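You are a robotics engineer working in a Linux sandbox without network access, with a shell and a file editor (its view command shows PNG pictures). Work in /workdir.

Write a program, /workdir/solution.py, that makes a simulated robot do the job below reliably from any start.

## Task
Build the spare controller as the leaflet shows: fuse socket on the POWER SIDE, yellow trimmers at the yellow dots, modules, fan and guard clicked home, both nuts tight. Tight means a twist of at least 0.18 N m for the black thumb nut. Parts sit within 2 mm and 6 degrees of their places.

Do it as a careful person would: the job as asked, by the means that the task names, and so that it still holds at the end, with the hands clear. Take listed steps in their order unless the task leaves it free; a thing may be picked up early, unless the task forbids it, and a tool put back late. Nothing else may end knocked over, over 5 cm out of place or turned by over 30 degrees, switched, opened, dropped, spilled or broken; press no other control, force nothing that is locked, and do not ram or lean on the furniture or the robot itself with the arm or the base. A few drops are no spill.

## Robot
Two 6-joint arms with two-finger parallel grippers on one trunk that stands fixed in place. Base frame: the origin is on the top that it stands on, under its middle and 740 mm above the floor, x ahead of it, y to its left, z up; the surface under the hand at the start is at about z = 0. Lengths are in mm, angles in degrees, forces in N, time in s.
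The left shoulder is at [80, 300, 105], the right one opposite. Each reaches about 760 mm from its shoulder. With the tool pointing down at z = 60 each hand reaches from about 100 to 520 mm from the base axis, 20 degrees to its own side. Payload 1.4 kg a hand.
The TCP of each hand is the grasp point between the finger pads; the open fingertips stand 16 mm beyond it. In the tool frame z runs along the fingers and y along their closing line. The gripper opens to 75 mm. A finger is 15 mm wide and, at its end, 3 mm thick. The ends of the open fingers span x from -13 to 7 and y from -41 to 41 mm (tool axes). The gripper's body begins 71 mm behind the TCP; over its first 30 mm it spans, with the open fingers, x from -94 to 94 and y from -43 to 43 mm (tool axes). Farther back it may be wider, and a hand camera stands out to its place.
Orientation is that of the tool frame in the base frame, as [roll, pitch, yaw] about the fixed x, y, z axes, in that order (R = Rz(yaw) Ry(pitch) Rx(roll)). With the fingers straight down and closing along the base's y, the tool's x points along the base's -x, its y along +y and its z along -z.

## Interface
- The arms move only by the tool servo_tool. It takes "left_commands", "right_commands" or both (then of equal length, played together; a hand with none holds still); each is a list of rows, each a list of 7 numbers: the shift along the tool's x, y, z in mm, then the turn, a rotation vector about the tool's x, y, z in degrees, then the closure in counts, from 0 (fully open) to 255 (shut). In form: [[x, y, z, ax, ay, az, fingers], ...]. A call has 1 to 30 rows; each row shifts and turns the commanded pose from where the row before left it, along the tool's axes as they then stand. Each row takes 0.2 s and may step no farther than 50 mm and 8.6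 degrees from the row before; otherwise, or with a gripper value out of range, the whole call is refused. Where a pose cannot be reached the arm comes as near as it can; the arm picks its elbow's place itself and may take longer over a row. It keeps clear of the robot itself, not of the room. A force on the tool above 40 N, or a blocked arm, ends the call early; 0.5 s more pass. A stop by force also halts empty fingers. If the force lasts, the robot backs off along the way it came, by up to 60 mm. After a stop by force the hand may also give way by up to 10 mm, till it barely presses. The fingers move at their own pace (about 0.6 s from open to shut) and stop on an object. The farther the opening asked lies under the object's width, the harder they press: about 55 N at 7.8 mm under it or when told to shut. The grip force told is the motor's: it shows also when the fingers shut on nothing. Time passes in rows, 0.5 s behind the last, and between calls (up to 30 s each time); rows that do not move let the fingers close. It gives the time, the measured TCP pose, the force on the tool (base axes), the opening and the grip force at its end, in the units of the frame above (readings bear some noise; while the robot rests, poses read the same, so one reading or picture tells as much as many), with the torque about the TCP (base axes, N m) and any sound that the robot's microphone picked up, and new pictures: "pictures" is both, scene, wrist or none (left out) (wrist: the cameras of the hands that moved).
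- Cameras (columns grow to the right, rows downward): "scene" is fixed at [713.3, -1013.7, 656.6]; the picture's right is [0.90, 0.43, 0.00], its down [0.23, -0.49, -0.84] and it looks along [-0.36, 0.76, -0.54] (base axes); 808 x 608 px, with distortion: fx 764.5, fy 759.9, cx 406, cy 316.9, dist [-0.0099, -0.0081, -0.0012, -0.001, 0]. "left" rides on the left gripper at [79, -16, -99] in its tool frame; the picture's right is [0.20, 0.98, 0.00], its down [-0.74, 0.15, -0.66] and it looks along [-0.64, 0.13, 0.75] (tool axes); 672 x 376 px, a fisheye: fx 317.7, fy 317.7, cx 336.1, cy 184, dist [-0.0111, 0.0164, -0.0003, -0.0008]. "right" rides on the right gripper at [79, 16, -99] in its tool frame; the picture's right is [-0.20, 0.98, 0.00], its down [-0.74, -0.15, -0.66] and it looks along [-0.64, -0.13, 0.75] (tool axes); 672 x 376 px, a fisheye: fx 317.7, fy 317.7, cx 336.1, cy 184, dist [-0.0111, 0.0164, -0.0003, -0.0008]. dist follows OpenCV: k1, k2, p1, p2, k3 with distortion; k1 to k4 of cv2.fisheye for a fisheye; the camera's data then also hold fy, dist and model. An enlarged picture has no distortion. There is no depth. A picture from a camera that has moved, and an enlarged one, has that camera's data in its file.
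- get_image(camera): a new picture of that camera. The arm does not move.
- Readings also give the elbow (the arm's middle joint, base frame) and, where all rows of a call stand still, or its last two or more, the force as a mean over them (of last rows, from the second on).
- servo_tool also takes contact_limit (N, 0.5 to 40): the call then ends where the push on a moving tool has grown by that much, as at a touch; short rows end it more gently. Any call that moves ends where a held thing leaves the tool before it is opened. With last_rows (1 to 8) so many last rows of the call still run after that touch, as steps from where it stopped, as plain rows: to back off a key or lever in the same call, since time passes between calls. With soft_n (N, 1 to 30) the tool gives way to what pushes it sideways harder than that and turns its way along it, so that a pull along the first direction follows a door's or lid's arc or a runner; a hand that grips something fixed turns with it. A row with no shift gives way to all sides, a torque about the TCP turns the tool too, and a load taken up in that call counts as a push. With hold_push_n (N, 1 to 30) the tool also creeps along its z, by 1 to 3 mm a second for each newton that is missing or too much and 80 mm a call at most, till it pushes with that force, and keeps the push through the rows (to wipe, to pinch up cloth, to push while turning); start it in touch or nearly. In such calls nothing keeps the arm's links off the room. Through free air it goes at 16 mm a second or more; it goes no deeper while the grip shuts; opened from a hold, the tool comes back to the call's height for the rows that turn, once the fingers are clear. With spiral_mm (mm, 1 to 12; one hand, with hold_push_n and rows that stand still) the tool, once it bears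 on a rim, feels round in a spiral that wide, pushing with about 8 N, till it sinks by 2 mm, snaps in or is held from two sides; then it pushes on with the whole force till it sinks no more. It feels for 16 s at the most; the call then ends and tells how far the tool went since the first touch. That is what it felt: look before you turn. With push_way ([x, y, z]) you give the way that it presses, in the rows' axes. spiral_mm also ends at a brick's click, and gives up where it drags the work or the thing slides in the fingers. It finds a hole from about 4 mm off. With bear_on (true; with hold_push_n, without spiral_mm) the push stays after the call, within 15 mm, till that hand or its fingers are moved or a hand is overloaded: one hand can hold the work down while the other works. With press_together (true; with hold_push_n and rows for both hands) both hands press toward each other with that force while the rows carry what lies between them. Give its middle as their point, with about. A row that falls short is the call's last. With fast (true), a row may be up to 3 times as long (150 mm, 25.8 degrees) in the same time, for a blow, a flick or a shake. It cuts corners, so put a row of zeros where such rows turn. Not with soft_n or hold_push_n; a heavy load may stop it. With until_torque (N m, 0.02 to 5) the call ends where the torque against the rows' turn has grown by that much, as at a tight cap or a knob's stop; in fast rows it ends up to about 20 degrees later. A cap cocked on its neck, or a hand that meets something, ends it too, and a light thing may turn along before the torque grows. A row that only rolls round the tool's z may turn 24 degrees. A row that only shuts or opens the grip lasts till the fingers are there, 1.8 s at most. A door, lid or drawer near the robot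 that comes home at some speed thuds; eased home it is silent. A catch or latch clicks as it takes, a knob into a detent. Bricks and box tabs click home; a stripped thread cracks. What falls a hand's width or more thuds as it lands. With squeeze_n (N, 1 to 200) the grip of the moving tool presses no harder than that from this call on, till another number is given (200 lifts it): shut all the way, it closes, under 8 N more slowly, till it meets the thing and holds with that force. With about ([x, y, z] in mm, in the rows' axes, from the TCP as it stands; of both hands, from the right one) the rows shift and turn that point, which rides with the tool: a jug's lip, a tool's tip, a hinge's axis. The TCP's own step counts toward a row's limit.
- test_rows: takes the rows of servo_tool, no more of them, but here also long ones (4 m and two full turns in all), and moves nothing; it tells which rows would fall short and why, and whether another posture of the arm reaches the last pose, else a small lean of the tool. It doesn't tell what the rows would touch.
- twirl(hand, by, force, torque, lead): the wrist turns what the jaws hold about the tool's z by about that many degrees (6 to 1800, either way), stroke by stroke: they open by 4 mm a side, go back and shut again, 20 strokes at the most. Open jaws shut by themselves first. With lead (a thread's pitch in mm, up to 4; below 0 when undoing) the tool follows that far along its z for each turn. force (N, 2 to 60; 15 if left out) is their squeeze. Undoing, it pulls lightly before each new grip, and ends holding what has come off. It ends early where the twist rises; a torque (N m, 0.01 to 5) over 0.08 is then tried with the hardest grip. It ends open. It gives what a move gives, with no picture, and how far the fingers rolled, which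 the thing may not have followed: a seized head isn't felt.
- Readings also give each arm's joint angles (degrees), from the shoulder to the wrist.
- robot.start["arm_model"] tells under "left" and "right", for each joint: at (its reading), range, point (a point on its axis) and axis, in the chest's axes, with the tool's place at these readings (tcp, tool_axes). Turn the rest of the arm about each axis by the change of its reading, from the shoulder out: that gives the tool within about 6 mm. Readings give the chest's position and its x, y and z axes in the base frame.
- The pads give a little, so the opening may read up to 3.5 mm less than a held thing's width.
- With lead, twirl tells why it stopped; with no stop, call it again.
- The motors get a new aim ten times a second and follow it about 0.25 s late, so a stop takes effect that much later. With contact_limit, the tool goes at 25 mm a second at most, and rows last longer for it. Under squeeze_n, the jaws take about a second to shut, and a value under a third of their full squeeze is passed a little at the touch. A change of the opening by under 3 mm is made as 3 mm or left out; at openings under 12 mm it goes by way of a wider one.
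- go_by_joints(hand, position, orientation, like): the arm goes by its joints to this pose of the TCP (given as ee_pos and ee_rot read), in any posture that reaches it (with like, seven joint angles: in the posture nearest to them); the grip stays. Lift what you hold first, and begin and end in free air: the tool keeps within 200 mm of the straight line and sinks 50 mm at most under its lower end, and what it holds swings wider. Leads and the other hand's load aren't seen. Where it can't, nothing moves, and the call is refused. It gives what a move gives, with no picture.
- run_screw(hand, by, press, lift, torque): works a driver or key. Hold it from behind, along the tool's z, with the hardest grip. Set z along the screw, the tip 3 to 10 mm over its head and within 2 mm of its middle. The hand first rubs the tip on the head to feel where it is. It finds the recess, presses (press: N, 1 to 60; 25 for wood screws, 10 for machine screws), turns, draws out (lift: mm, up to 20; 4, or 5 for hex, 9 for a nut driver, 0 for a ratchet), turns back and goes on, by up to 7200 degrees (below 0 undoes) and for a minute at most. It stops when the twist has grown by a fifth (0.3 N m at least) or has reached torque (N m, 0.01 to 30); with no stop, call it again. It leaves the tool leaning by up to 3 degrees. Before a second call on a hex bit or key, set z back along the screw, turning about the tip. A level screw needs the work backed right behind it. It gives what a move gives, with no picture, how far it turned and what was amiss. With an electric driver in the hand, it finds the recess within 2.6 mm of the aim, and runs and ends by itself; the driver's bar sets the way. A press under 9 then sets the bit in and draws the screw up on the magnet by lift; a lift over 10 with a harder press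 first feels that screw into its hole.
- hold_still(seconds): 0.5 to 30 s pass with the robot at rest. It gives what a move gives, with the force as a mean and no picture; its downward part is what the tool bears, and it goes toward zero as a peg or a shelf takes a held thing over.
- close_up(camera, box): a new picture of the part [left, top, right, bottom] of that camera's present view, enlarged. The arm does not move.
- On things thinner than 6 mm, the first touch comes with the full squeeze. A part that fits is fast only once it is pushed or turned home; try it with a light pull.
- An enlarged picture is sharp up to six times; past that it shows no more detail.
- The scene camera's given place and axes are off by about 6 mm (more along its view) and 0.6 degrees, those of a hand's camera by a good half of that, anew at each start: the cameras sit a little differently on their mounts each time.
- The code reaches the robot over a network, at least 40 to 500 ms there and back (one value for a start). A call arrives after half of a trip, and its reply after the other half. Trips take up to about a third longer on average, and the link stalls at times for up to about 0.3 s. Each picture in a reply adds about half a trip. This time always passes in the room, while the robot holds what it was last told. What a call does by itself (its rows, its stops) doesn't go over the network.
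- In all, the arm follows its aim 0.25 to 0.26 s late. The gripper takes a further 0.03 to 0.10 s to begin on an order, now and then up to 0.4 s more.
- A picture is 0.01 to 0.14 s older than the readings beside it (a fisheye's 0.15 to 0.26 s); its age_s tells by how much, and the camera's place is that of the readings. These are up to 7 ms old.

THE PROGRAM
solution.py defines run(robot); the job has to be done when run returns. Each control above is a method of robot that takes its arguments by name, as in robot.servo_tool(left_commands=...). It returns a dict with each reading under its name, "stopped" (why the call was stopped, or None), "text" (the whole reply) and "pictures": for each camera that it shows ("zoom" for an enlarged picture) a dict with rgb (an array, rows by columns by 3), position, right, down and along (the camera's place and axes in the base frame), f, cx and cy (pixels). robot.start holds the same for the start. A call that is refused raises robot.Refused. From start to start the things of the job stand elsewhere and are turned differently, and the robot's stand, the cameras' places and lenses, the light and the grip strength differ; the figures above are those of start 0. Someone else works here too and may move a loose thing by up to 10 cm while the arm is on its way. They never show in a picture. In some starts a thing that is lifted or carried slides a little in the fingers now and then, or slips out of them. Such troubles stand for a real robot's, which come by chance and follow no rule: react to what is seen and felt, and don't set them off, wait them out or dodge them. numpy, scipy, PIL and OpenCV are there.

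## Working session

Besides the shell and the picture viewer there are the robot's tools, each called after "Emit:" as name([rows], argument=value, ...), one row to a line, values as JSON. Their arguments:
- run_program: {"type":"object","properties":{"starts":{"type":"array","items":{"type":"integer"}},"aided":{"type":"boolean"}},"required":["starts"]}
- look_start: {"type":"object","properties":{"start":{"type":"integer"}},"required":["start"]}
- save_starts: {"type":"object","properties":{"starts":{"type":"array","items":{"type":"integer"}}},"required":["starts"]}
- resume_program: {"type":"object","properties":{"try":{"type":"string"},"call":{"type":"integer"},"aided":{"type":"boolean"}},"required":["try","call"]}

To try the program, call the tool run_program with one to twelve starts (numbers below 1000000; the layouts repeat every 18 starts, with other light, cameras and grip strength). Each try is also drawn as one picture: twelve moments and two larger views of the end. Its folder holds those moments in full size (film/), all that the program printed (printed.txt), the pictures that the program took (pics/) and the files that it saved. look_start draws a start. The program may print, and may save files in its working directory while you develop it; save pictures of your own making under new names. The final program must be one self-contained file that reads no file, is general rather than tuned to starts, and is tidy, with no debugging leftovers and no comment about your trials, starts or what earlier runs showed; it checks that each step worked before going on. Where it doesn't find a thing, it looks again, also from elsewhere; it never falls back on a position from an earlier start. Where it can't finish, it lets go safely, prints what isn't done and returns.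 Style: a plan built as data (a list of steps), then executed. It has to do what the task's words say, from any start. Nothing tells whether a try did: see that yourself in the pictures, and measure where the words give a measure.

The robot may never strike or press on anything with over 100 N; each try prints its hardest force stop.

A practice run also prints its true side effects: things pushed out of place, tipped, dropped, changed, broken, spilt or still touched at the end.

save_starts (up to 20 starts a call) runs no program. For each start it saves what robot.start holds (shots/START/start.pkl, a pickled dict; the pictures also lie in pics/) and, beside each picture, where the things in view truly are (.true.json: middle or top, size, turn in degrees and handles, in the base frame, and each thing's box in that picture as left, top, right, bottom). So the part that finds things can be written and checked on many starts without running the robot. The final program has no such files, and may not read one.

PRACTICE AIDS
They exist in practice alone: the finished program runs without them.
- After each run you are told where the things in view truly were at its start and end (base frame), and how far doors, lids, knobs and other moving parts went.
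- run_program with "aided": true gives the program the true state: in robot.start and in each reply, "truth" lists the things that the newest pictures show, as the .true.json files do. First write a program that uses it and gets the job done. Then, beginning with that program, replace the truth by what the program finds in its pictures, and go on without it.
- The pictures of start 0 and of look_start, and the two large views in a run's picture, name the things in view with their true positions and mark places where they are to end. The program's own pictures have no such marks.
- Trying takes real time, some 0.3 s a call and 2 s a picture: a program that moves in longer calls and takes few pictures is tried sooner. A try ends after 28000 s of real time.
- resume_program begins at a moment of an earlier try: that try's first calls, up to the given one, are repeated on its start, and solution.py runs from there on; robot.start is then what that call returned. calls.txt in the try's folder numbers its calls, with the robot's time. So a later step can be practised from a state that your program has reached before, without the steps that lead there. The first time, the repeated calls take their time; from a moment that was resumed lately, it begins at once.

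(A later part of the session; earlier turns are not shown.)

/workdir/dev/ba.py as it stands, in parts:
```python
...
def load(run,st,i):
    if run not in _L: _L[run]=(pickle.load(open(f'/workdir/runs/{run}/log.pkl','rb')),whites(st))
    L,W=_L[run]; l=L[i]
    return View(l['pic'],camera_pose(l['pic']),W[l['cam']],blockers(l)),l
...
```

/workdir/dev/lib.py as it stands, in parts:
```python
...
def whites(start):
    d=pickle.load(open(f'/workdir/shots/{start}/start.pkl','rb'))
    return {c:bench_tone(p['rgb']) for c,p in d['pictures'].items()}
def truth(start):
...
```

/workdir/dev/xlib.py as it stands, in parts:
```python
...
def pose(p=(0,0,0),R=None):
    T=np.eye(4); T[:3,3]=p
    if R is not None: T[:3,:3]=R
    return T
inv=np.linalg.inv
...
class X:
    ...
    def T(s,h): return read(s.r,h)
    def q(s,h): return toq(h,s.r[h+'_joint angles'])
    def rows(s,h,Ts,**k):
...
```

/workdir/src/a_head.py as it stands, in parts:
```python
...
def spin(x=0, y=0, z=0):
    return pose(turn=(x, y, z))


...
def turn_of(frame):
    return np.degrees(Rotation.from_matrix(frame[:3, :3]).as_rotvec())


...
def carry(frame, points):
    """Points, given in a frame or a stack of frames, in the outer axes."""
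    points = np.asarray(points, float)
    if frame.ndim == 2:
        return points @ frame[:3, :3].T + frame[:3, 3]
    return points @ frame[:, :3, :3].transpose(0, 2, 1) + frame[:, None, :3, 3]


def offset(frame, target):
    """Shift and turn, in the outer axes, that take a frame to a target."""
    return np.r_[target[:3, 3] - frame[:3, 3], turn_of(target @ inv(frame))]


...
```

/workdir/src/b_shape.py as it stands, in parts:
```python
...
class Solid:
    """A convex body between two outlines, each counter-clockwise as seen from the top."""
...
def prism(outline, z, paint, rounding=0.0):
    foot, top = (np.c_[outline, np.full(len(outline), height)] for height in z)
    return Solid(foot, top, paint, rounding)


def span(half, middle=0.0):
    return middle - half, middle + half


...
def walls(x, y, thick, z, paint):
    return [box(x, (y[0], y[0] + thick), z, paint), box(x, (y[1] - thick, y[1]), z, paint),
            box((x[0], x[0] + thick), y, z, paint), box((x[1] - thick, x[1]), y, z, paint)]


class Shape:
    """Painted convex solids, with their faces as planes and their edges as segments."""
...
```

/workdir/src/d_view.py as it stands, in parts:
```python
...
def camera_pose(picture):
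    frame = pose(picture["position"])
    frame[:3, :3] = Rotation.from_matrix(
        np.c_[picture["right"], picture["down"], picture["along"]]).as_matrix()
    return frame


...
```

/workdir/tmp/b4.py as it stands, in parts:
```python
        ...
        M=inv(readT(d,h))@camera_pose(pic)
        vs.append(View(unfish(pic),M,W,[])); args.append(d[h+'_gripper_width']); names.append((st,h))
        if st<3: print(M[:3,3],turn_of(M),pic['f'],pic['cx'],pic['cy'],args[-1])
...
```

View /workdir/tmp/a.png

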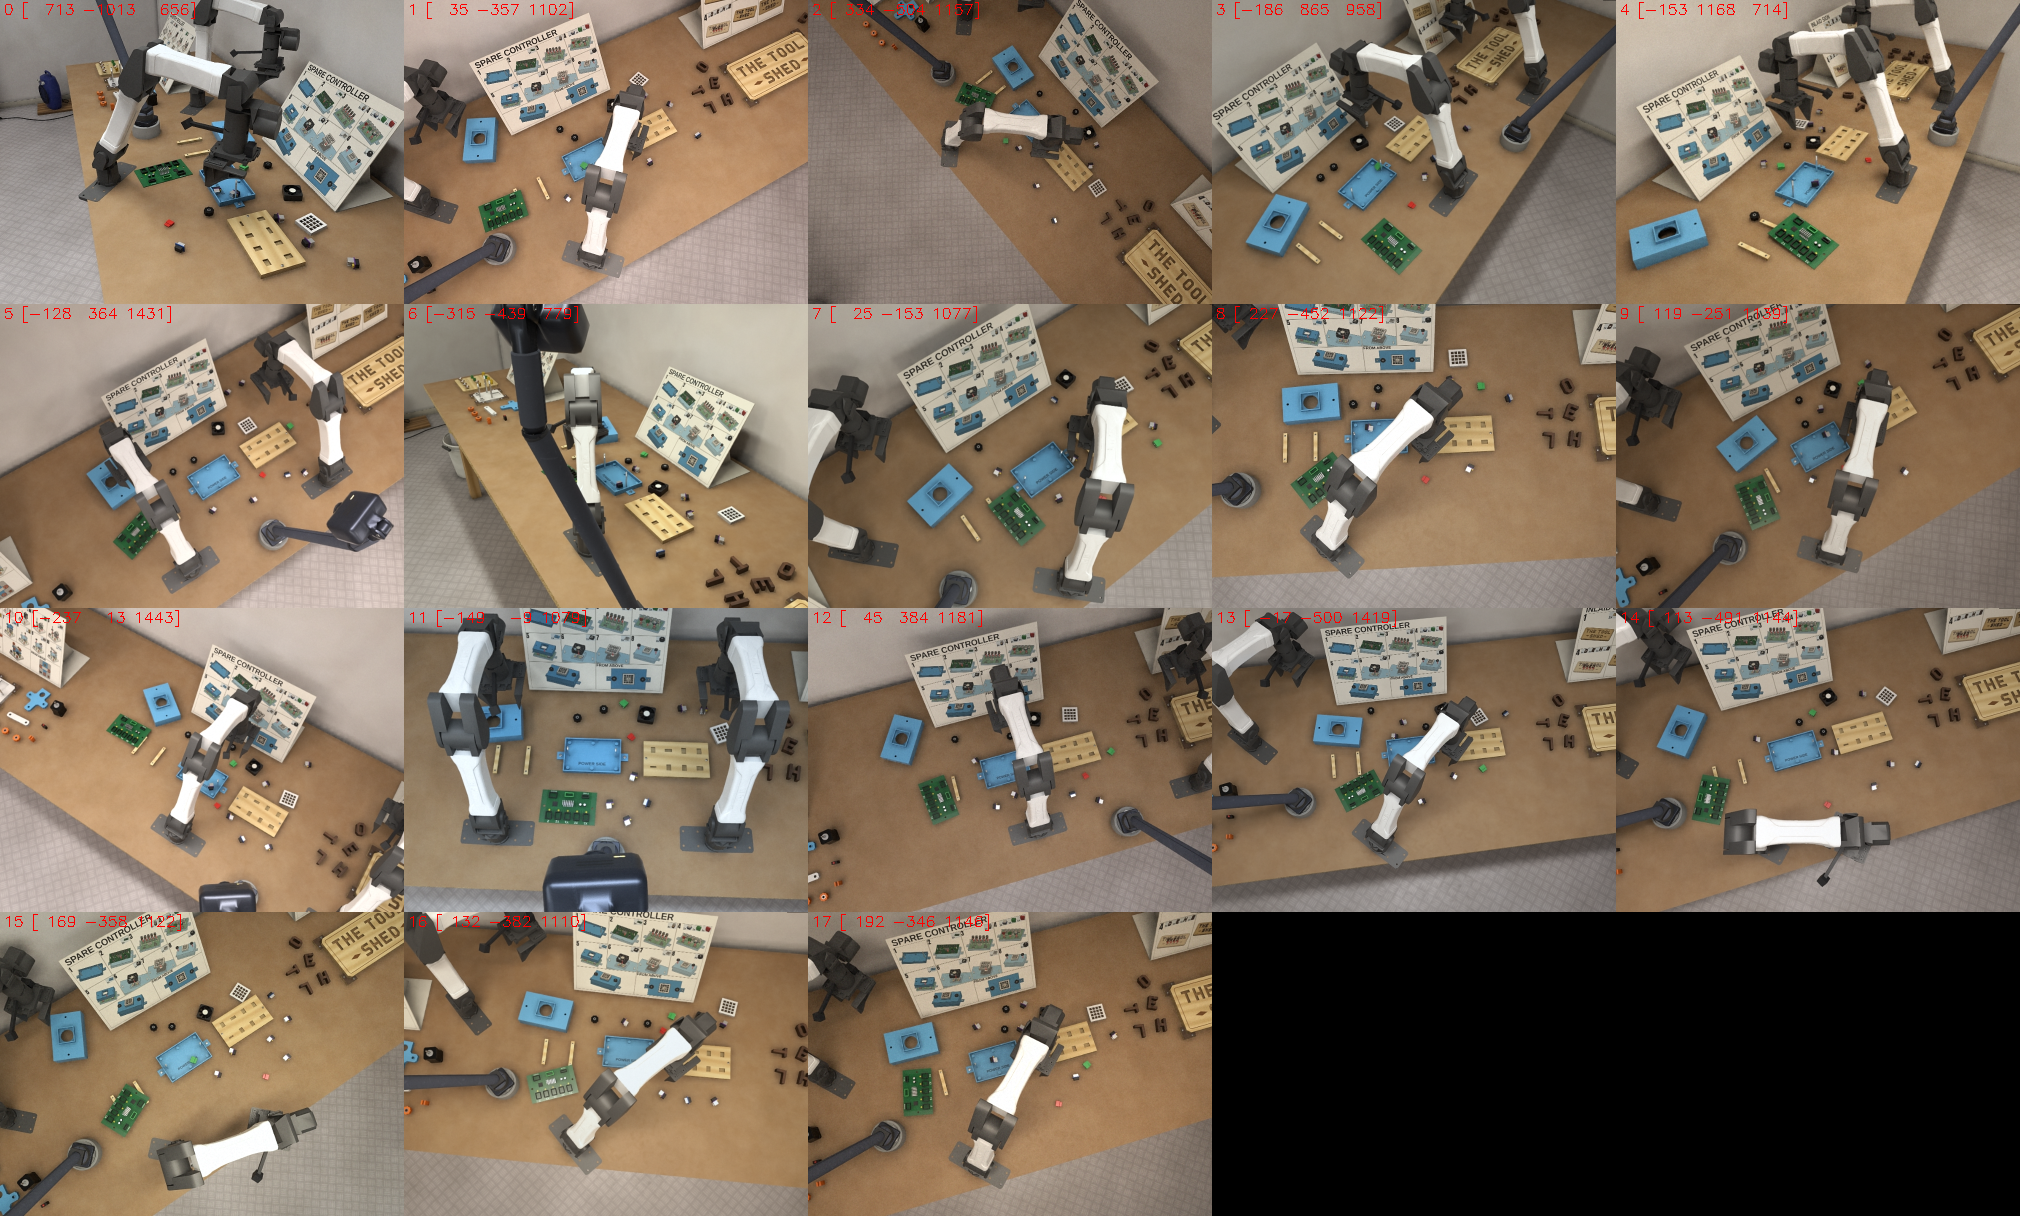

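```bash
cd /workdir && cat > src/c_parts.py <<'EOF'


# ---------------------------------------------------------------- the kit

STUD_X, STUD_TOP, RIM, POST_TOP, BOARD_TOP, SOCKET_TOP, HOOD_TOP = 68, 66, 15.5, 9.6, 1.6, 8.2, 34.7
DRIVER_SOCKETS = [(26 * column, 27) for column in range(-2, 3)]
RADIO_SOCKET, TERMINAL_SOCKET, FUSE_SOCKET = (46, -32), (0, -35), (-46, -33)


def socket(middle, half_x, half_y, paint="black"):
    return walls(span(half_x + 2.64, middle[0]), span(half_y + 2.62, middle[1]), 2.23,
                 (BOARD_TOP, SOCKET_TOP), paint)


def both(x):
    return -x, x


BASE = Shape([
    box(span(83), span(53), (0, 3), "blue"), *walls(span(83), span(53), 3, (0, RIM), "blue"),
    box(span(105), span(12), (0, 3.2), "blue"),
    *[rod(x, y, 5, (3, POST_TOP), "blue") for x in (-70, 0, 70) for y in both(40)],
    *[rod(x, 0, 4.6, (3, 6.2), "metal") for x in both(95)],
    *[rod(x, 0, 2.45, z, paint, 8) for x in both(STUD_X)
      for z, paint in (((3, 55), "any"), ((55, STUD_TOP), "metal"))]])
BOARD = Shape([
    box(span(78), span(48), (0, BOARD_TOP), "board"),
    *[wall for middle in DRIVER_SOCKETS for wall in socket(middle, 6, 8.5)],
    *socket(RADIO_SOCKET, 9, 6), *socket(TERMINAL_SOCKET, 10, 4, "green"), *socket(FUSE_SOCKET, 8, 2),
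    *[dot(x, 10.9, 2.7, BOARD_TOP, "yellow", 8) for x, _ in DRIVER_SOCKETS],
    *[dot(x, 0, 3.2, BOARD_TOP, "any") for x in both(STUD_X)],
    box(span(7, 38), span(7, -7), (BOARD_TOP, 2.8), "black"),
    *[rod(x, -8, 3.5, z, paint) for x in (-34, -46)
      for z, paint in (((BOARD_TOP, 9.4), "black"), ((9.4, 9.6), "metal"))],
    box(span(15), span(6.9, -8), (BOARD_TOP, 3.6), "metal"),
    *[box(span(0.78, x), span(6.9, -8), (BOARD_TOP, 19.4), "metal") for x in np.linspace(-14.25, 14.25, 7)]])
DRIVER = Shape([
    box(span(6), span(8.5), (0, 9), "black", 1.0), box(span(8), span(11), (9, 11.1), "purple", 0.3),
    box(span(6.65), (-4.2, 10), (11.1, 24.1), "metal", 0.3),
    box(span(3.1), (-10.7, -5.8), (11.1, 15.2), "yellow", 0.5)])
RADIO = Shape([
    box(span(9), span(6), (0, 9), "black", 1.0), box(span(12.5), span(8), (9, 11.1), "navy", 0.3),
    box(span(9), span(6.2), (11.1, 20.1), "metal", 0.8)])
TERMINAL = Shape([
    box(span(10), span(4), (0, 7.7), "green", 1.0), box(span(11), span(6.5), (7.7, 21.7), "green", 1.0),
    *[rod(x, 0, 1.75, (21.7, 22.5), "metal", 8) for x in (-7.5, -2.5, 2.5, 7.5)]])
FUSE = Shape([box(span(8), span(2.05), (0, 7.7), "red", 0.7), box(span(9.5), span(3.5), (7.7, 20.7), "red", 0.7)])
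HOOD = Shape([
    box(span(83), span(53), (0, HOOD_TOP), "blue"), *walls(span(28.3), span(28.3), 2.9, (HOOD_TOP, 44.4), "blue"),
    dot(0, 0, 22, HOOD_TOP, "black", 24), *[dot(x, 0, 3.3, HOOD_TOP, "any") for x in both(STUD_X)]])
FAN = Shape([
    prism([(-22, -25), (22, -25), (25, -22), (25, 22), (22, 25), (-22, 25), (-25, 22), (-25, -22)],
          (0, 19.2), "black"), dot(0, 0, 9.2, 19.2, "white", 16)])
GUARD = Shape([
    box(span(28), span(28), (0, 9.5), "white"),
    *[box(span(4.37, 11.22 * x), span(4.37, 11.22 * y), (9.45, 9.52), "any")
      for x, y in itertools.product((-1.5, -0.5, 0.5, 1.5), repeat=2)]])
NUT = Shape([
    rod(0, 0, 6, (0, 3), "any", 8), rod(0, 0, 13.3, (3, 14.7), "black", 8, 22.5),
    dot(0, 0, 4.3, 14.7, "white"), dot(0, 0, 2.85, 14.73, "black")])
TRAY = Shape([box(span(95), span(55), (0, 12), "wood")])


@dataclass
class Pinch:
    """Where the fingers may close on a part: their axis, and the box that the fingertips keep to."""
    axis: int
    x: tuple
    y: tuple
    z: tuple


@dataclass(eq=False)
class Kind:
    """A kind of part. Its frame stands at the middle of its underside, as it is when fitted."""
    name: str
    shape: Shape
    key: str                # the paint by which it is spotted
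    symmetry: int = 1       # how often it looks the same in a full turn
    count: int = 1
    pinches: tuple = ()
    lying: tuple = ()       # how else than upright it may rest
    lean: float = 0.0       # how far from upright it may be let go, and still stand

    @property
    def rests(self):
        return [np.eye(4), *self.lying]

    @property
    def turns(self):
        return [spin(z=360 * step / self.symmetry) for step in range(self.symmetry)]


ON_FLANK = (spin(x=90),)
KINDS = {kind.name: kind for kind in [
    Kind("base", BASE, "blue", 2),
    Kind("tray", TRAY, "wood", 2),
    Kind("board", BOARD, "board", pinches=(
        Pinch(0, span(15), span(6, -8), (4.5, 19)), Pinch(1, span(6), span(6.9, -8), (4.5, 19)))),
    Kind("driver", DRIVER, "purple", count=5, lying=(spin(y=94), spin(y=-94)), lean=10, pinches=(
        Pinch(0, span(6.65), span(5.5, 2), (13, 24)), Pinch(1, span(4.5), span(10.4, -0.4), (12.5, 22)),
        Pinch(2, span(4.5), span(5.5, 2), (0, 24.1)))),
    Kind("radio", RADIO, "navy", 2, lying=ON_FLANK, lean=8, pinches=(
        Pinch(0, span(9), span(4.5), (12.8, 22)), Pinch(1, span(5.5), span(6.2), (12.8, 20)),
        Pinch(2, span(5.5), span(4.5), (0, 20.1)))),
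    Kind("terminal block", TERMINAL, "green", 2, lying=ON_FLANK, lean=6, pinches=(
        Pinch(0, span(11), span(4), (11, 20)), Pinch(1, span(5.5), span(6.5), (10.5, 20)),
        Pinch(2, span(5.5), span(4), (0, 22)))),
    Kind("fuse", FUSE, "red", 2, lying=ON_FLANK, lean=2, pinches=(
        Pinch(0, span(9.5), span(2.3), (10.5, 19)), Pinch(1, span(5.5), span(3.5), (10, 19)),
        Pinch(2, span(5.5), span(2.3), (0, 20.7)))),
    Kind("hood", HOOD, "blue", 2, pinches=(
        Pinch(0, span(28.3), span(9), (36.5, 44)), Pinch(1, span(9), span(28.3), (36.5, 44)))),
    Kind("fan", FAN, "black", 4, pinches=(Pinch(0, span(25), span(9), (11.5, 19)),)),
    Kind("guard", GUARD, "white", 4, pinches=(Pinch(0, span(28), span(9), (2, 9.5)),)),
    Kind("nut", NUT, "black", 8, count=2, pinches=(Pinch(0, span(12.4), span(6), (4, 14)),)),
]}
EOF
cat > src/e_arm.py <<'EOF'


# ---------------------------------------------------------------- arms

# Joints: turn, shoulder, elbow, wrist pitch, wrist side, roll; the axis of each and the link before it.
AXES = (2, 1, 1, 1, 0, 2)
LINKS = ((0, 0, 0), (20, 0, 105), (0, 0, 264), (-60, 0, 245), (0, 0, 74), (0, 0, 0))
TOOL = pose((44, 0, 166.3))
LOWEST, HIGHEST = np.array([-140, -86, 4, -86, -86, -117.0]), np.array([140, 116, 172, 87, 86, 117.0])
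SAG = np.array([0, 0.15, 0.08, 0, 0, 0])
FRICTION = np.array([0.17, 0.65, 0.38, 0.22, 0.27, 0.25])
FULL_OPENING = 75.0
FINGER_TIP = np.array([(-4.7, 0, 16), (5.8, 0, 16)])
# Sections of a finger: z, then its span in x and, from the opening outward, in y.
FINGER = ((16, -4.7, 5.8, 0.06, 2.8), (-11, -31.8, 6.1, 0.6, 7.4), (-26, -50, 6.6, 1.6, 13.2),
          (-46, -93, 7.2, 2.9, 23), (-66, -93, 8, 3, 31))


def turning(axis, angles):
    """A stack of turns about one of the three axes."""
    frames = np.tile(np.eye(4), np.shape(angles) + (1, 1))
    i, j = (axis + 1) % 3, (axis + 2) % 3
    frames[..., i, i] = frames[..., j, j] = np.cos(np.radians(angles))
    frames[..., j, i] = np.sin(np.radians(angles))
    frames[..., i, j] = -frames[..., j, i]
    return frames


def fingers(opening):
    solids = []
    for side in both(1):
        rings = [box((x0, x1), sorted((side * (opening / 2 + y0), side * (opening / 2 + y1))), (z, z), "black").top
                 for z, x0, x1, y0, y1 in FINGER]
        solids += [Solid(foot, top, "black") for top, foot in zip(rings, rings[1:])]
    return solids


def hand_body(side):
    """Plate, motor and camera, in the tool frame."""
    camera = box(span(11.5), span(15, -16 * side), span(11.5), "black")
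    tilted = pose((89, 0, -101), (0, 45, 0))
    return [box((-94, 8), span(43), (-85, -58), "black"), box((-92, -72), span(15), (-102, -80), "black"),
            rod(-44, 0, 31, (-200, -80), "black", 8), box((-15, 85), span(12, -8 * side), (-118, -103), "black"),
            Solid(carry(tilted, camera.foot), carry(tilted, camera.top), "black")]


class Trouble(Exception):
    """An action did not go as planned."""


class Arm:
    """One arm. Its joints and poses are the true ones, as far as its trim is known."""

    def __init__(self, robot, name):
        self.robot, self.name, self.side = robot, name, 1 if name == "left" else -1
        self.foot = np.array([60.0, 300.0 * self.side, 0.0])
        self.reply, self.lens = robot.start, robot.start["pictures"][name]
        self.trim = np.zeros(6)
        self.mount = inv(self.read_pose) @ camera_pose(self.lens)
        self.command, self.closure, self.held = None, 0, None

    def frames(self, joints):
        """The frames of the six links and the tool, for joints or a stack of them."""
        frames = [pose(self.foot)]
        for axis, link, angles in zip(AXES, LINKS, np.moveaxis(joints, -1, 0)):
            frames.append(frames[-1] @ pose(link) @ turning(axis, angles))
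        return frames[1:] + [frames[-1] @ TOOL]

    def tool_at(self, joints):
        return self.frames(joints)[-1]

    def solve(self, tools):
        """The joints for a tool pose or a stack of them; not numbers where the arm is too short."""
        wrist = (tools @ inv(TOOL))[..., :3, 3] - self.foot - 105 * UP
        turn = np.degrees(np.arctan2(wrist[..., 1], wrist[..., 0]))
        tools = turning(2, -turn) @ tools
        side = -np.degrees(np.arcsin(np.clip(tools[..., 1, 2], -1, 1)))
        pitch = np.arctan2(tools[..., 0, 2], tools[..., 2, 2]) % (2 * np.pi)
        out = norm(wrist[..., :2], axis=-1) - 20 - 74 * np.sin(pitch)
        up = wrist[..., 2] - 74 * np.cos(pitch)
        upper, fore = 264, np.hypot(60, 245)
        cosine = (out ** 2 + up ** 2 - upper ** 2 - fore ** 2) / (2 * upper * fore)
        bend = np.arccos(np.where(abs(cosine) < 0.985, cosine, np.nan))
        shoulder = np.degrees(np.arctan2(out, up) - np.arctan2(fore * np.sin(bend), upper + fore * cosine))
        elbow, pitch = np.degrees(bend + np.arctan2(60, 245)), np.degrees(pitch)
        rolled = turning(0, -side) @ turning(1, -pitch) @ tools
        roll = np.degrees(np.arctan2(rolled[..., 1, 0], rolled[..., 0, 0]))
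        return np.stack([turn, shoulder, elbow, pitch - shoulder - elbow, side, roll], -1)

    def leeway(self, joints):
        """How far the nearest joint is from its end; below 0 where the pose is out of reach."""
        joints = joints - self.trim
        return np.nan_to_num(np.minimum(joints - LOWEST, HIGHEST - joints).min(-1), nan=-99)

    def read(self, name):
        return self.reply[f"{self.name}_{name}"]

    @property
    def read_pose(self):
        frame = pose(self.read("ee_pos"))
        frame[:3, :3] = Rotation.from_euler("xyz", self.read("ee_rot"), degrees=True).as_matrix()
        return frame

    @property
    def read_joints(self):
        return self.solve(self.read_pose)

    @property
    def joints(self):
        return self.read_joints + self.trim

    @property
    def tool(self):
        return self.tool_at(self.joints)

    @property
    def opening(self):
        return self.read("gripper_width")

    def relax(self):
        """Sets the command to where the arm is, which ends any push."""
        self.command = self.read_joints
        self.reply = self.robot.go_by_joints(hand=self.name, position=self.read("ee_pos"),
                                             orientation=self.read("ee_rot"), like=self.read("joint angles"))

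    def send(self, steps, **options):
        rows = [[*map(float, step), self.closure] for step in steps]
        self.reply = self.robot.servo_tool(**{f"{self.name}_commands": rows}, **options)
        ended = bool(self.reply["stopped"]) or "out of reach" in self.reply["text"]
        if ended or "hold_push_n" in options:
            self.command = None
        return not ended

    def lead(self, command, way):
        """What to add to a command, so that joints that go this way overcome their friction."""
        lag = command - self.read_joints + SAG
        moving = np.sign(way) * np.maximum(np.sign(way) * lag, 0.85 * FRICTION)
        share = np.clip(abs(way) / 0.08 - 0.5, 0, 1)
        return share * np.clip(moving, -1.3 * FRICTION, 1.3 * FRICTION) + (1 - share) * lag - SAG

    def follow(self, path, stride=45.0, **options):
        """Goes through these joints by rows no longer than the stride; False if the call ended early."""
        if self.command is None:
            self.relax()
        path = [self.read_joints] + [joints - self.trim for joints in path]
        commands = [joints + self.lead(self.command, joints - last) for last, joints in zip(path, path[1:])]
        rows = []
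        for command in commands:
            for count in itertools.count(1):
                tools = self.tool_at(np.linspace(self.command, command, count + 1))
                steps = np.array([np.r_[step[:3, 3], turn_of(step)] for step in inv(tools[:-1]) @ tools[1:]])
                if norm(steps[:, :3], axis=1).max() <= stride and norm(steps[:, 3:], axis=1).max() <= 8.4:
                    break
            rows += list(steps)
            self.command = command
        return all(self.send(rows[first:first + 30], **options) for first in range(0, len(rows), 30))

    def settle(self, joints, within=0.5, tries=3):
        """Creeps up on these joints until the tool is within so many mm of where they put it."""
        for _ in range(tries):
            miss = offset(self.tool, self.tool_at(joints))
            if norm(miss[:3]) < within and norm(miss[3:]) < within:
                return
            if not self.follow([joints], stride=max(norm(miss[:3]) / 2, 3)):
                raise Trouble("the hand met something")

    def open_to(self, opening):
        self.closure = int(np.clip(round(255 * (1 - opening / FULL_OPENING)), 0, 255))
        self.send([np.zeros(6)])

    def pixel(self, point):
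        """Where a point shows in the hand's fisheye picture, and the pixels to a mm there."""
        seen = carry(inv(self.tool @ self.mount), point)
        angle = np.arctan2(norm(seen[:2]), seen[2])
        bent = angle * np.polyval([*self.lens["dist"][::-1], 1], angle ** 2)
        centre = np.array([self.lens["cx"], self.lens["cy"]])
        return centre + self.lens["f"] * bent * seen[:2] / (norm(seen[:2]) + 1e-9), self.lens["f"] / norm(seen)
EOF
cat > dev/rec.py <<'EOF'
"""development only: records what the robot is told and what it answers"""
import pickle,time
class Rec:
    def __init__(s,robot): s.robot=robot; s.start=robot.start; s.Refused=robot.Refused; s.log=[]
    def __getattr__(s,name):
        f=getattr(s.robot,name)
        def call(**k):
            r=f(**k); s.log.append((name,k,r)); return r
        return call
EOF
cat > solution.py <<'EOF'
import sys; sys.path.insert(0,'/workdir/dev')
from lib import *
def run(robot):
    arms=[Arm(robot,h) for h in ('left','right')]; out=dict(start=robot.start,tiles=[],wrist=[])
    for a in arms:
        q=a.joints; up=np.array([q[0],-20,60,85,0,0.]); mid=np.array([q[0],q[1]-25,q[2],q[3],q[4],q[5]])
        if a.name=='left' or True:
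            c,s=a.pixel(a.tool[:3,3]); r=60*s
            out['wrist'].append((a.name,{k:v for k,v in a.reply.items() if k!='pictures'},robot.close_up(camera=a.name,box=[int(c[0]-r),int(max(0,c[1]-r)),int(c[0]+r),int(min(376,c[1]+r))])['pictures']['zoom']))
        ok=a.follow([mid,up,np.r_[100*a.side,up[1:]]]); print(a.name,q,ok,a.joints,a.reply['time_s'])
        if not ok: print(a.reply['text'])
    out['joints']={a.name:a.joints for a in arms}
    out['scene']=robot.get_image(camera='scene')['pictures']['scene']
    for y in np.linspace(0,608-236,3):
        for x in np.linspace(0,808-314,3):
            out['tiles'].append(robot.close_up(camera='scene',box=[int(x),int(y),int(x)+314,int(y)+236])['pictures']['zoom'])
    pickle.dump(out,open('survey.pkl','wb'))
EOF
python -c "
import sys; sys.path.insert(0,'dev')
from lib import *
import xlib
class R: start=pickle.load(open('shots/0/start.pkl','rb'))
a=Arm(R,'right'); print(a.joints,offset(a.tool,a.read_pose),a.mount)
q=np.random.default_rng(0).uniform(LOWEST,HIGHEST,(100000,6)); T=a.tool_at(q); t=time.time(); s=a.solve(T); print(time.time()-t,np.mean(abs(s-q).max(1)<1e-6))
"
```

```text
[ 0.38 26.12 73.65 81.72 -0.42  0.58] [ 0. -0.  0.  0. -0. -0.] [[ -0.2   -0.74  -0.64  78.57]
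 [  0.98  -0.15  -0.13  16.43]
 [  0.    -0.66   0.75 -98.86]
 [  0.     0.     0.     1.  ]]
0.05266070365905762 0.69658
```

Emit:
run_program(starts=[100,101,102,103,104,105])

```text
start 100: the program ran to its end; ended at 14 s after 16 calls; force stops 0; side effects: none; picture: runs/010_start100/film.png
truly, at the start (base frame, mm): circuit board middle [306.0, 707.0, 15.0], turned 91.0 degrees; blue hood middle [472.0, 662.0, 23.0], turned -127.0 degrees; motor driver middle [218.0, 181.0, 8.0], turned -75.0 degrees; motor driver middle [559.0, 39.0, 8.0], turned 113.0 degrees; motor driver middle [277.0, 300.0, 12.0], turned 39.0 degrees; motor driver middle [401.0, 134.0, 8.0], turned 149.0 degrees; motor driver middle [195.0, 7.0, 8.0], turned 140.0 degrees; red fuse middle [230.0, 242.0, 4.0], turned -11.0 degrees; terminal block middle [406.0, 281.0, 7.0], turned 169.0 degrees; radio module middle [168.0, 101.0, 8.0], turned 58.0 degrees; black fan middle [436.0, 207.0, 10.0], turned 172.0 degrees; white fan guard middle [393.0, 34.0, 5.0], turned 98.0 degrees; black thumb nut middle [416.0, 496.0, 8.0], turned -156.0 degrees; black thumb nut middle [464.0, 320.0, 8.0], turned 21.0 degrees; o-shaped letter middle [430.0, -235.0, 9.0], turned -70.0 degrees; e-shaped letter middle [345.0, -235.0, 9.0], turned -115.0 degrees
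truly, at the end (base frame, mm): circuit board middle [306.0, 707.0, 15.0], turned 91.0 degrees; blue hood middle [472.0, 662.0, 23.0], turned -127.0 degrees; motor driver middle [218.0, 181.0, 8.0], turned -75.0 degrees; motor driver middle [559.0, 39.0, 8.0], turned 113.0 degrees; motor driver middle [277.0, 300.0, 12.0], turned 39.0 degrees; motor driver middle [401.0, 134.0, 8.0], turned 149.0 degrees; motor driver middle [195.0, 7.0, 8.0], turned 140.0 degrees; red fuse middle [230.0, 242.0, 4.0], turned -11.0 degrees; terminal block middle [406.0, 281.0, 7.0], turned 169.0 degrees; radio module middle [168.0, 101.0, 8.0], turned 58.0 degrees; black fan middle [436.0, 207.0, 10.0], turned 172.0 degrees; white fan guard middle [393.0, 34.0, 5.0], turned 98.0 degrees; black thumb nut middle [416.0, 496.0, 8.0], turned -156.0 degrees; black thumb nut middle [464.0, 320.0, 8.0], turned 21.0 degrees
left [-0.41 25.31 75.83 79.65  0.51 -0.41] True [102.19 -19.78  60.18  84.42   1.55   1.08] 5.9
right [ 0.48 26.25 73.48 81.86 -0.41  0.48] True [-100.29  -20.24   60.02   84.92   -0.4    -0.28] 11.8

start 101: the program ran to its end; ended at 12 s after 16 calls; force stops 0; side effects: none; picture: runs/010_start101/film.png
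truly, at the start (base frame, mm): circuit board middle [138.0, 111.0, 10.0], turned 88.0 degrees; blue hood middle [385.0, 349.0, 23.0], turned -83.0 degrees; motor driver middle [463.0, -218.0, 8.0], turned -82.0 degrees; motor driver middle [234.0, -72.0, 8.0], turned 163.0 degrees; motor driver middle [149.0, -6.0, 8.0], turned -174.0 degrees; motor driver middle [460.0, -285.0, 8.0], turned 175.0 degrees; motor driver middle [103.0, -56.0, 8.0], turned -154.0 degrees; red fuse middle [361.0, -64.0, 4.0], turned 137.0 degrees; terminal block middle [475.0, -39.0, 7.0], turned -132.0 degrees; radio module middle [155.0, -110.0, 8.0], turned 161.0 degrees; black fan middle [436.0, -109.0, 10.0], turned 170.0 degrees; white fan guard middle [382.0, -337.0, 5.0], turned 111.0 degrees; black thumb nut middle [418.0, 102.0, 8.0], turned -90.0 degrees; black thumb nut middle [451.0, 23.0, 8.0], turned 155.0 degrees; t-shaped letter middle [345.0, -455.0, 9.0], turned 175.0 degrees; l-shaped letter middle [260.0, -455.0, 9.0], turned 80.0 degrees
truly, at the end (base frame, mm): circuit board middle [138.0, 111.0, 10.0], turned 88.0 degrees; blue hood middle [385.0, 349.0, 23.0], turned -83.0 degrees; motor driver middle [463.0, -218.0, 8.0], turned -82.0 degrees; motor driver middle [234.0, -72.0, 8.0], turned 163.0 degrees; motor driver middle [149.0, -6.0, 8.0], turned -174.0 degrees; motor driver middle [460.0, -285.0, 8.0], turned 175.0 degrees; motor driver middle [103.0, -56.0, 8.0], turned -154.0 degrees; red fuse middle [361.0, -64.0, 4.0], turned 137.0 degrees; terminal block middle [475.0, -39.0, 7.0], turned -132.0 degrees; radio module middle [155.0, -110.0, 8.0], turned 161.0 degrees; black fan middle [436.0, -109.0, 10.0], turned 170.0 degrees; white fan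 guard middle [382.0, -337.0, 5.0], turned 111.0 degrees; black thumb nut middle [418.0, 102.0, 8.0], turned -90.0 degrees; black thumb nut middle [451.0, 23.0, 8.0], turned 155.0 degrees
left [-0.45 25.19 76.06 79.55  0.41 -0.45] True [ 99.8  -20.09  60.2   84.88  -0.18   0.23] 5.7
right [ 0.38 26.35 73.34 81.8  -0.31  0.48] True [-100.15  -19.8    59.68   84.82    0.18   -0.08] 11.3

start 102: the program ran to its end; ended at 14 s after 16 calls; force stops 0; side effects: none; picture: runs/010_start102/film.png
truly, at the start (base frame, mm): circuit board middle [252.0, 606.0, 18.0], turned 7.0 degrees; blue hood middle [499.0, 682.0, 23.0], turned -29.0 degrees; motor driver middle [195.0, 345.0, 8.0], turned 52.0 degrees; motor driver middle [302.0, 310.0, 12.0], turned 105.0 degrees; motor driver middle [96.0, 64.0, 8.0], turned -122.0 degrees; motor driver middle [353.0, 446.0, 8.0], turned 108.0 degrees; motor driver middle [173.0, 418.0, 8.0], turned -108.0 degrees; red fuse middle [194.0, 82.0, 4.0], turned -74.0 degrees; terminal block middle [254.0, -35.0, 7.0], turned 125.0 degrees; radio module middle [143.0, 148.0, 8.0], turned -89.0 degrees; black fan middle [449.0, 199.0, 10.0], turned -21.0 degrees; white fan guard middle [431.0, 65.0, 5.0], turned -15.0 degrees; black thumb nut middle [452.0, 499.0, 8.0], turned -2.0 degrees; black thumb nut middle [409.0, 302.0, 8.0], turned 114.0 degrees; o-shaped letter middle [430.0, -235.0, 9.0], turned -70.0 degrees; e-shaped letter middle [345.0, -235.0, 9.0], turned -115.0 degrees
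truly, at the end (base frame, mm): circuit board middle [252.0, 606.0, 18.0], turned 7.0 degrees; blue hood middle [499.0, 682.0, 23.0], turned -29.0 degrees; motor driver middle [302.0, 310.0, 12.0], turned 105.0 degrees; motor driver middle [96.0, 64.0, 8.0], turned -122.0 degrees; motor driver middle [353.0, 446.0, 8.0], turned 108.0 degrees; terminal block middle [254.0, -35.0, 7.0], turned 125.0 degrees; black fan middle [449.0, 199.0, 10.0], turned -21.0 degrees; white fan guard middle [431.0, 65.0, 5.0], turned -15.0 degrees; black thumb nut middle [452.0, 499.0, 8.0], turned -2.0 degrees; black thumb nut middle [409.0, 302.0, 8.0], turned 114.0 degrees
left [-0.42 25.36 74.04 80.9   0.4  -0.42] True [ 99.47 -19.56  59.33  85.63  -0.29  -0.13] 5.9
right [ 0.43 26.18 73.12 82.69 -0.23  0.72] True [-99.33 -20.71  61.58  84.63   0.4    0.22] 11.8

start 103: the program ran to its end; ended at 12 s after 16 calls; force stops 0; side effects: none; picture: runs/010_start103/film.png
truly, at the start (base frame, mm): circuit board middle [163.0, -128.0, 10.0], turned -23.0 degrees; blue hood middle [286.0, 74.0, 23.0], turned 123.0 degrees; motor driver middle [262.0, -328.0, 8.0], turned 152.0 degrees; motor driver middle [462.0, -86.0, 8.0], turned -32.0 degrees; motor driver middle [408.0, -359.0, 8.0], turned -81.0 degrees; motor driver middle [397.0, -99.0, 8.0], turned 125.0 degrees; motor driver middle [290.0, -276.0, 8.0], turned 135.0 degrees; red fuse middle [488.0, -328.0, 19.0], turned -45.0 degrees; terminal block middle [493.0, -426.0, 7.0], turned 164.0 degrees; radio module middle [724.0, -370.0, 8.0], turned -13.0 degrees; black fan middle [590.0, -177.0, 10.0], turned -115.0 degrees; white fan guard middle [650.0, -296.0, 5.0], turned -22.0 degrees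; black thumb nut middle [425.0, 36.0, 8.0], turned 66.0 degrees; black thumb nut middle [498.0, -166.0, 8.0], turned -4.0 degrees; leaflet middle [581.0, 73.0, 133.0], turned -45.0 degrees; l-shaped letter middle [718.0, -562.0, 9.0], turned 125.0 degrees
truly, at the end (base frame, mm): circuit board middle [163.0, -128.0, 10.0], turned -23.0 degrees; blue hood middle [286.0, 74.0, 23.0], turned 123.0 degrees; motor driver middle [262.0, -328.0, 8.0], turned 152.0 degrees; motor driver middle [462.0, -86.0, 8.0], turned -32.0 degrees; motor driver middle [408.0, -359.0, 8.0], turned -81.0 degrees; motor driver middle [397.0, -99.0, 8.0], turned 125.0 degrees; motor driver middle [290.0, -276.0, 8.0], turned 135.0 degrees; red fuse middle [488.0, -328.0, 19.0], turned -45.0 degrees; terminal block middle [493.0, -426.0, 7.0], turned 164.0 degrees; radio module middle [724.0, -370.0, 8.0], turned -13.0 degrees; black fan middle [590.0, -177.0, 10.0], turned -115.0 degrees; white fan guard middle [650.0, -296.0, 5.0], turned -22.0 degrees; black thumb nut middle [425.0, 36.0, 8.0], turned 66.0 degrees; black thumb nut middle [498.0, -166.0, 8.0], turned -4.0 degrees; leaflet middle [-192.0, 558.0, 133.0], turned -45.0 degrees
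left [-0.5   4.47 97.52 79.01  0.41 -0.5 ] True [100.2  -19.98  60.28  85.19   0.3    0.  ] 5.7
right [ 0.44 26.13 73.61 81.85 -0.21  0.54] True [-99.68 -20.35  60.45  84.59   0.13   0.3 ] 11.3

start 104: the program ran to its end; ended at 13 s after 16 calls; force stops 0; side effects: none; picture: runs/010_start104/film.png
truly, at the start (base frame, mm): circuit board middle [103.0, -90.0, 17.0], turned -162.0 degrees; blue hood middle [260.0, 125.0, 23.0], turned -171.0 degrees; motor driver middle [362.0, -113.0, 8.0], turned -66.0 degrees; motor driver middle [501.0, -565.0, 8.0], turned -64.0 degrees; motor driver middle [403.0, -551.0, 8.0], turned -137.0 degrees; motor driver middle [448.0, -376.0, 8.0], turned -61.0 degrees; motor driver middle [694.0, -363.0, 8.0], turned -62.0 degrees; red fuse middle [273.0, -441.0, 4.0], turned -2.0 degrees; terminal block middle [542.0, -238.0, 7.0], turned -94.0 degrees; radio module middle [543.0, -650.0, 8.0], turned 176.0 degrees; black fan middle [621.0, -259.0, 10.0], turned 63.0 degrees; white fan guard middle [725.0, -443.0, 5.0], turned 79.0 degrees; black thumb nut middle [486.0, -215.0, 8.0], turned 41.0 degrees; black thumb nut middle [494.0, -307.0, 8.0], turned 121.0 degrees; leaflet middle [611.0, -26.0, 133.0], turned -45.0 degrees
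truly, at the end (base frame, mm): circuit board middle [103.0, -90.0, 17.0], turned -162.0 degrees; blue hood middle [260.0, 125.0, 23.0], turned -171.0 degrees; motor driver middle [362.0, -113.0, 8.0], turned -66.0 degrees; motor driver middle [501.0, -565.0, 8.0], turned -64.0 degrees; motor driver middle [403.0, -551.0, 8.0], turned -137.0 degrees; motor driver middle [448.0, -376.0, 8.0], turned -61.0 degrees; motor driver middle [694.0, -363.0, 8.0], turned -62.0 degrees; red fuse middle [273.0, -441.0, 4.0], turned -2.0 degrees; terminal block middle [542.0, -238.0, 7.0], turned -94.0 degrees; radio module middle [543.0, -650.0, 8.0], turned 176.0 degrees; black fan middle [621.0, -259.0, 10.0], turned 63.0 degrees; white fan guard middle [725.0, -443.0, 5.0], turned 79.0 degrees; black thumb nut middle [486.0, -215.0, 8.0], turned 41.0 degrees; black thumb nut middle [494.0, -307.0, 8.0], turned 121.0 degrees; leaflet middle [-192.0, 487.0, 133.0], turned -45.0 degrees
left [-11.86  25.37  72.69  83.6    0.35 -11.75] True [100.76 -20.27  60.13  85.44   0.56  -0.02] 6.2
right [-58.92   1.5  103.45  74.54   0.31 -58.62] True [-101.15  -20.1    59.94   85.26   -0.83   -0.37] 11.3

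start 105: the program ran to its end; ended at 17 s after 16 calls; force stops 0; side effects: none; picture: runs/010_start105/film.png
truly, at the start (base frame, mm): circuit board middle [166.0, -94.0, 20.0], turned -20.0 degrees; blue hood middle [377.0, 158.0, 23.0], turned -160.0 degrees; motor driver middle [438.0, -413.0, 8.0], turned 84.0 degrees; motor driver middle [455.0, -605.0, 8.0], turned 144.0 degrees; motor driver middle [511.0, -538.0, 8.0], turned 147.0 degrees; motor driver middle [348.0, -378.0, 8.0], turned 84.0 degrees; motor driver middle [593.0, -585.0, 8.0], turned 130.0 degrees; red fuse middle [374.0, -543.0, 4.0], turned -4.0 degrees; terminal block middle [381.0, -286.0, 11.0], turned 170.0 degrees; radio module middle [670.0, -512.0, 8.0], turned -37.0 degrees; black fan middle [559.0, -292.0, 10.0], turned -97.0 degrees; white fan guard middle [660.0, -401.0, 5.0], turned -22.0 degrees; black thumb nut middle [470.0, -123.0, 8.0], turned 57.0 degrees; black thumb nut middle [486.0, -187.0, 8.0], turned 75.0 degrees; leaflet middle [644.0, -62.0, 133.0], turned -47.0 degrees
truly, at the end (base frame, mm): circuit board middle [166.0, -94.0, 20.0], turned -20.0 degrees; blue hood middle [377.0, 158.0, 23.0], turned -160.0 degrees; motor driver middle [438.0, -413.0, 8.0], turned 84.0 degrees; motor driver middle [455.0, -605.0, 8.0], turned 144.0 degrees; motor driver middle [511.0, -538.0, 8.0], turned 147.0 degrees; motor driver middle [348.0, -378.0, 8.0], turned 84.0 degrees; motor driver middle [593.0, -585.0, 8.0], turned 130.0 degrees; red fuse middle [374.0, -543.0, 4.0], turned -4.0 degrees; terminal block middle [381.0, -286.0, 11.0], turned 170.0 degrees; radio module middle [670.0, -512.0, 8.0], turned -37.0 degrees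; black fan middle [559.0, -292.0, 10.0], turned -97.0 degrees; white fan guard middle [660.0, -401.0, 5.0], turned -22.0 degrees; black thumb nut middle [470.0, -123.0, 8.0], turned 57.0 degrees; black thumb nut middle [486.0, -187.0, 8.0], turned 75.0 degrees
left [-11.94  25.22  72.78  82.74   0.36 -11.83] True [100.99 -20.08  59.78  85.     0.9    0.28] 6.6
right [-58.86   1.59 102.98  74.93   0.53 -58.67] True [-100.35  -20.74   60.26   85.19   -0.25   -0.31] 12.2
```

```bash
cd /workdir && sed -i "s/; print(a.name,q,ok,a.joints,a.reply\['time_s'\])//" solution.py
```

```text
(no output)
```

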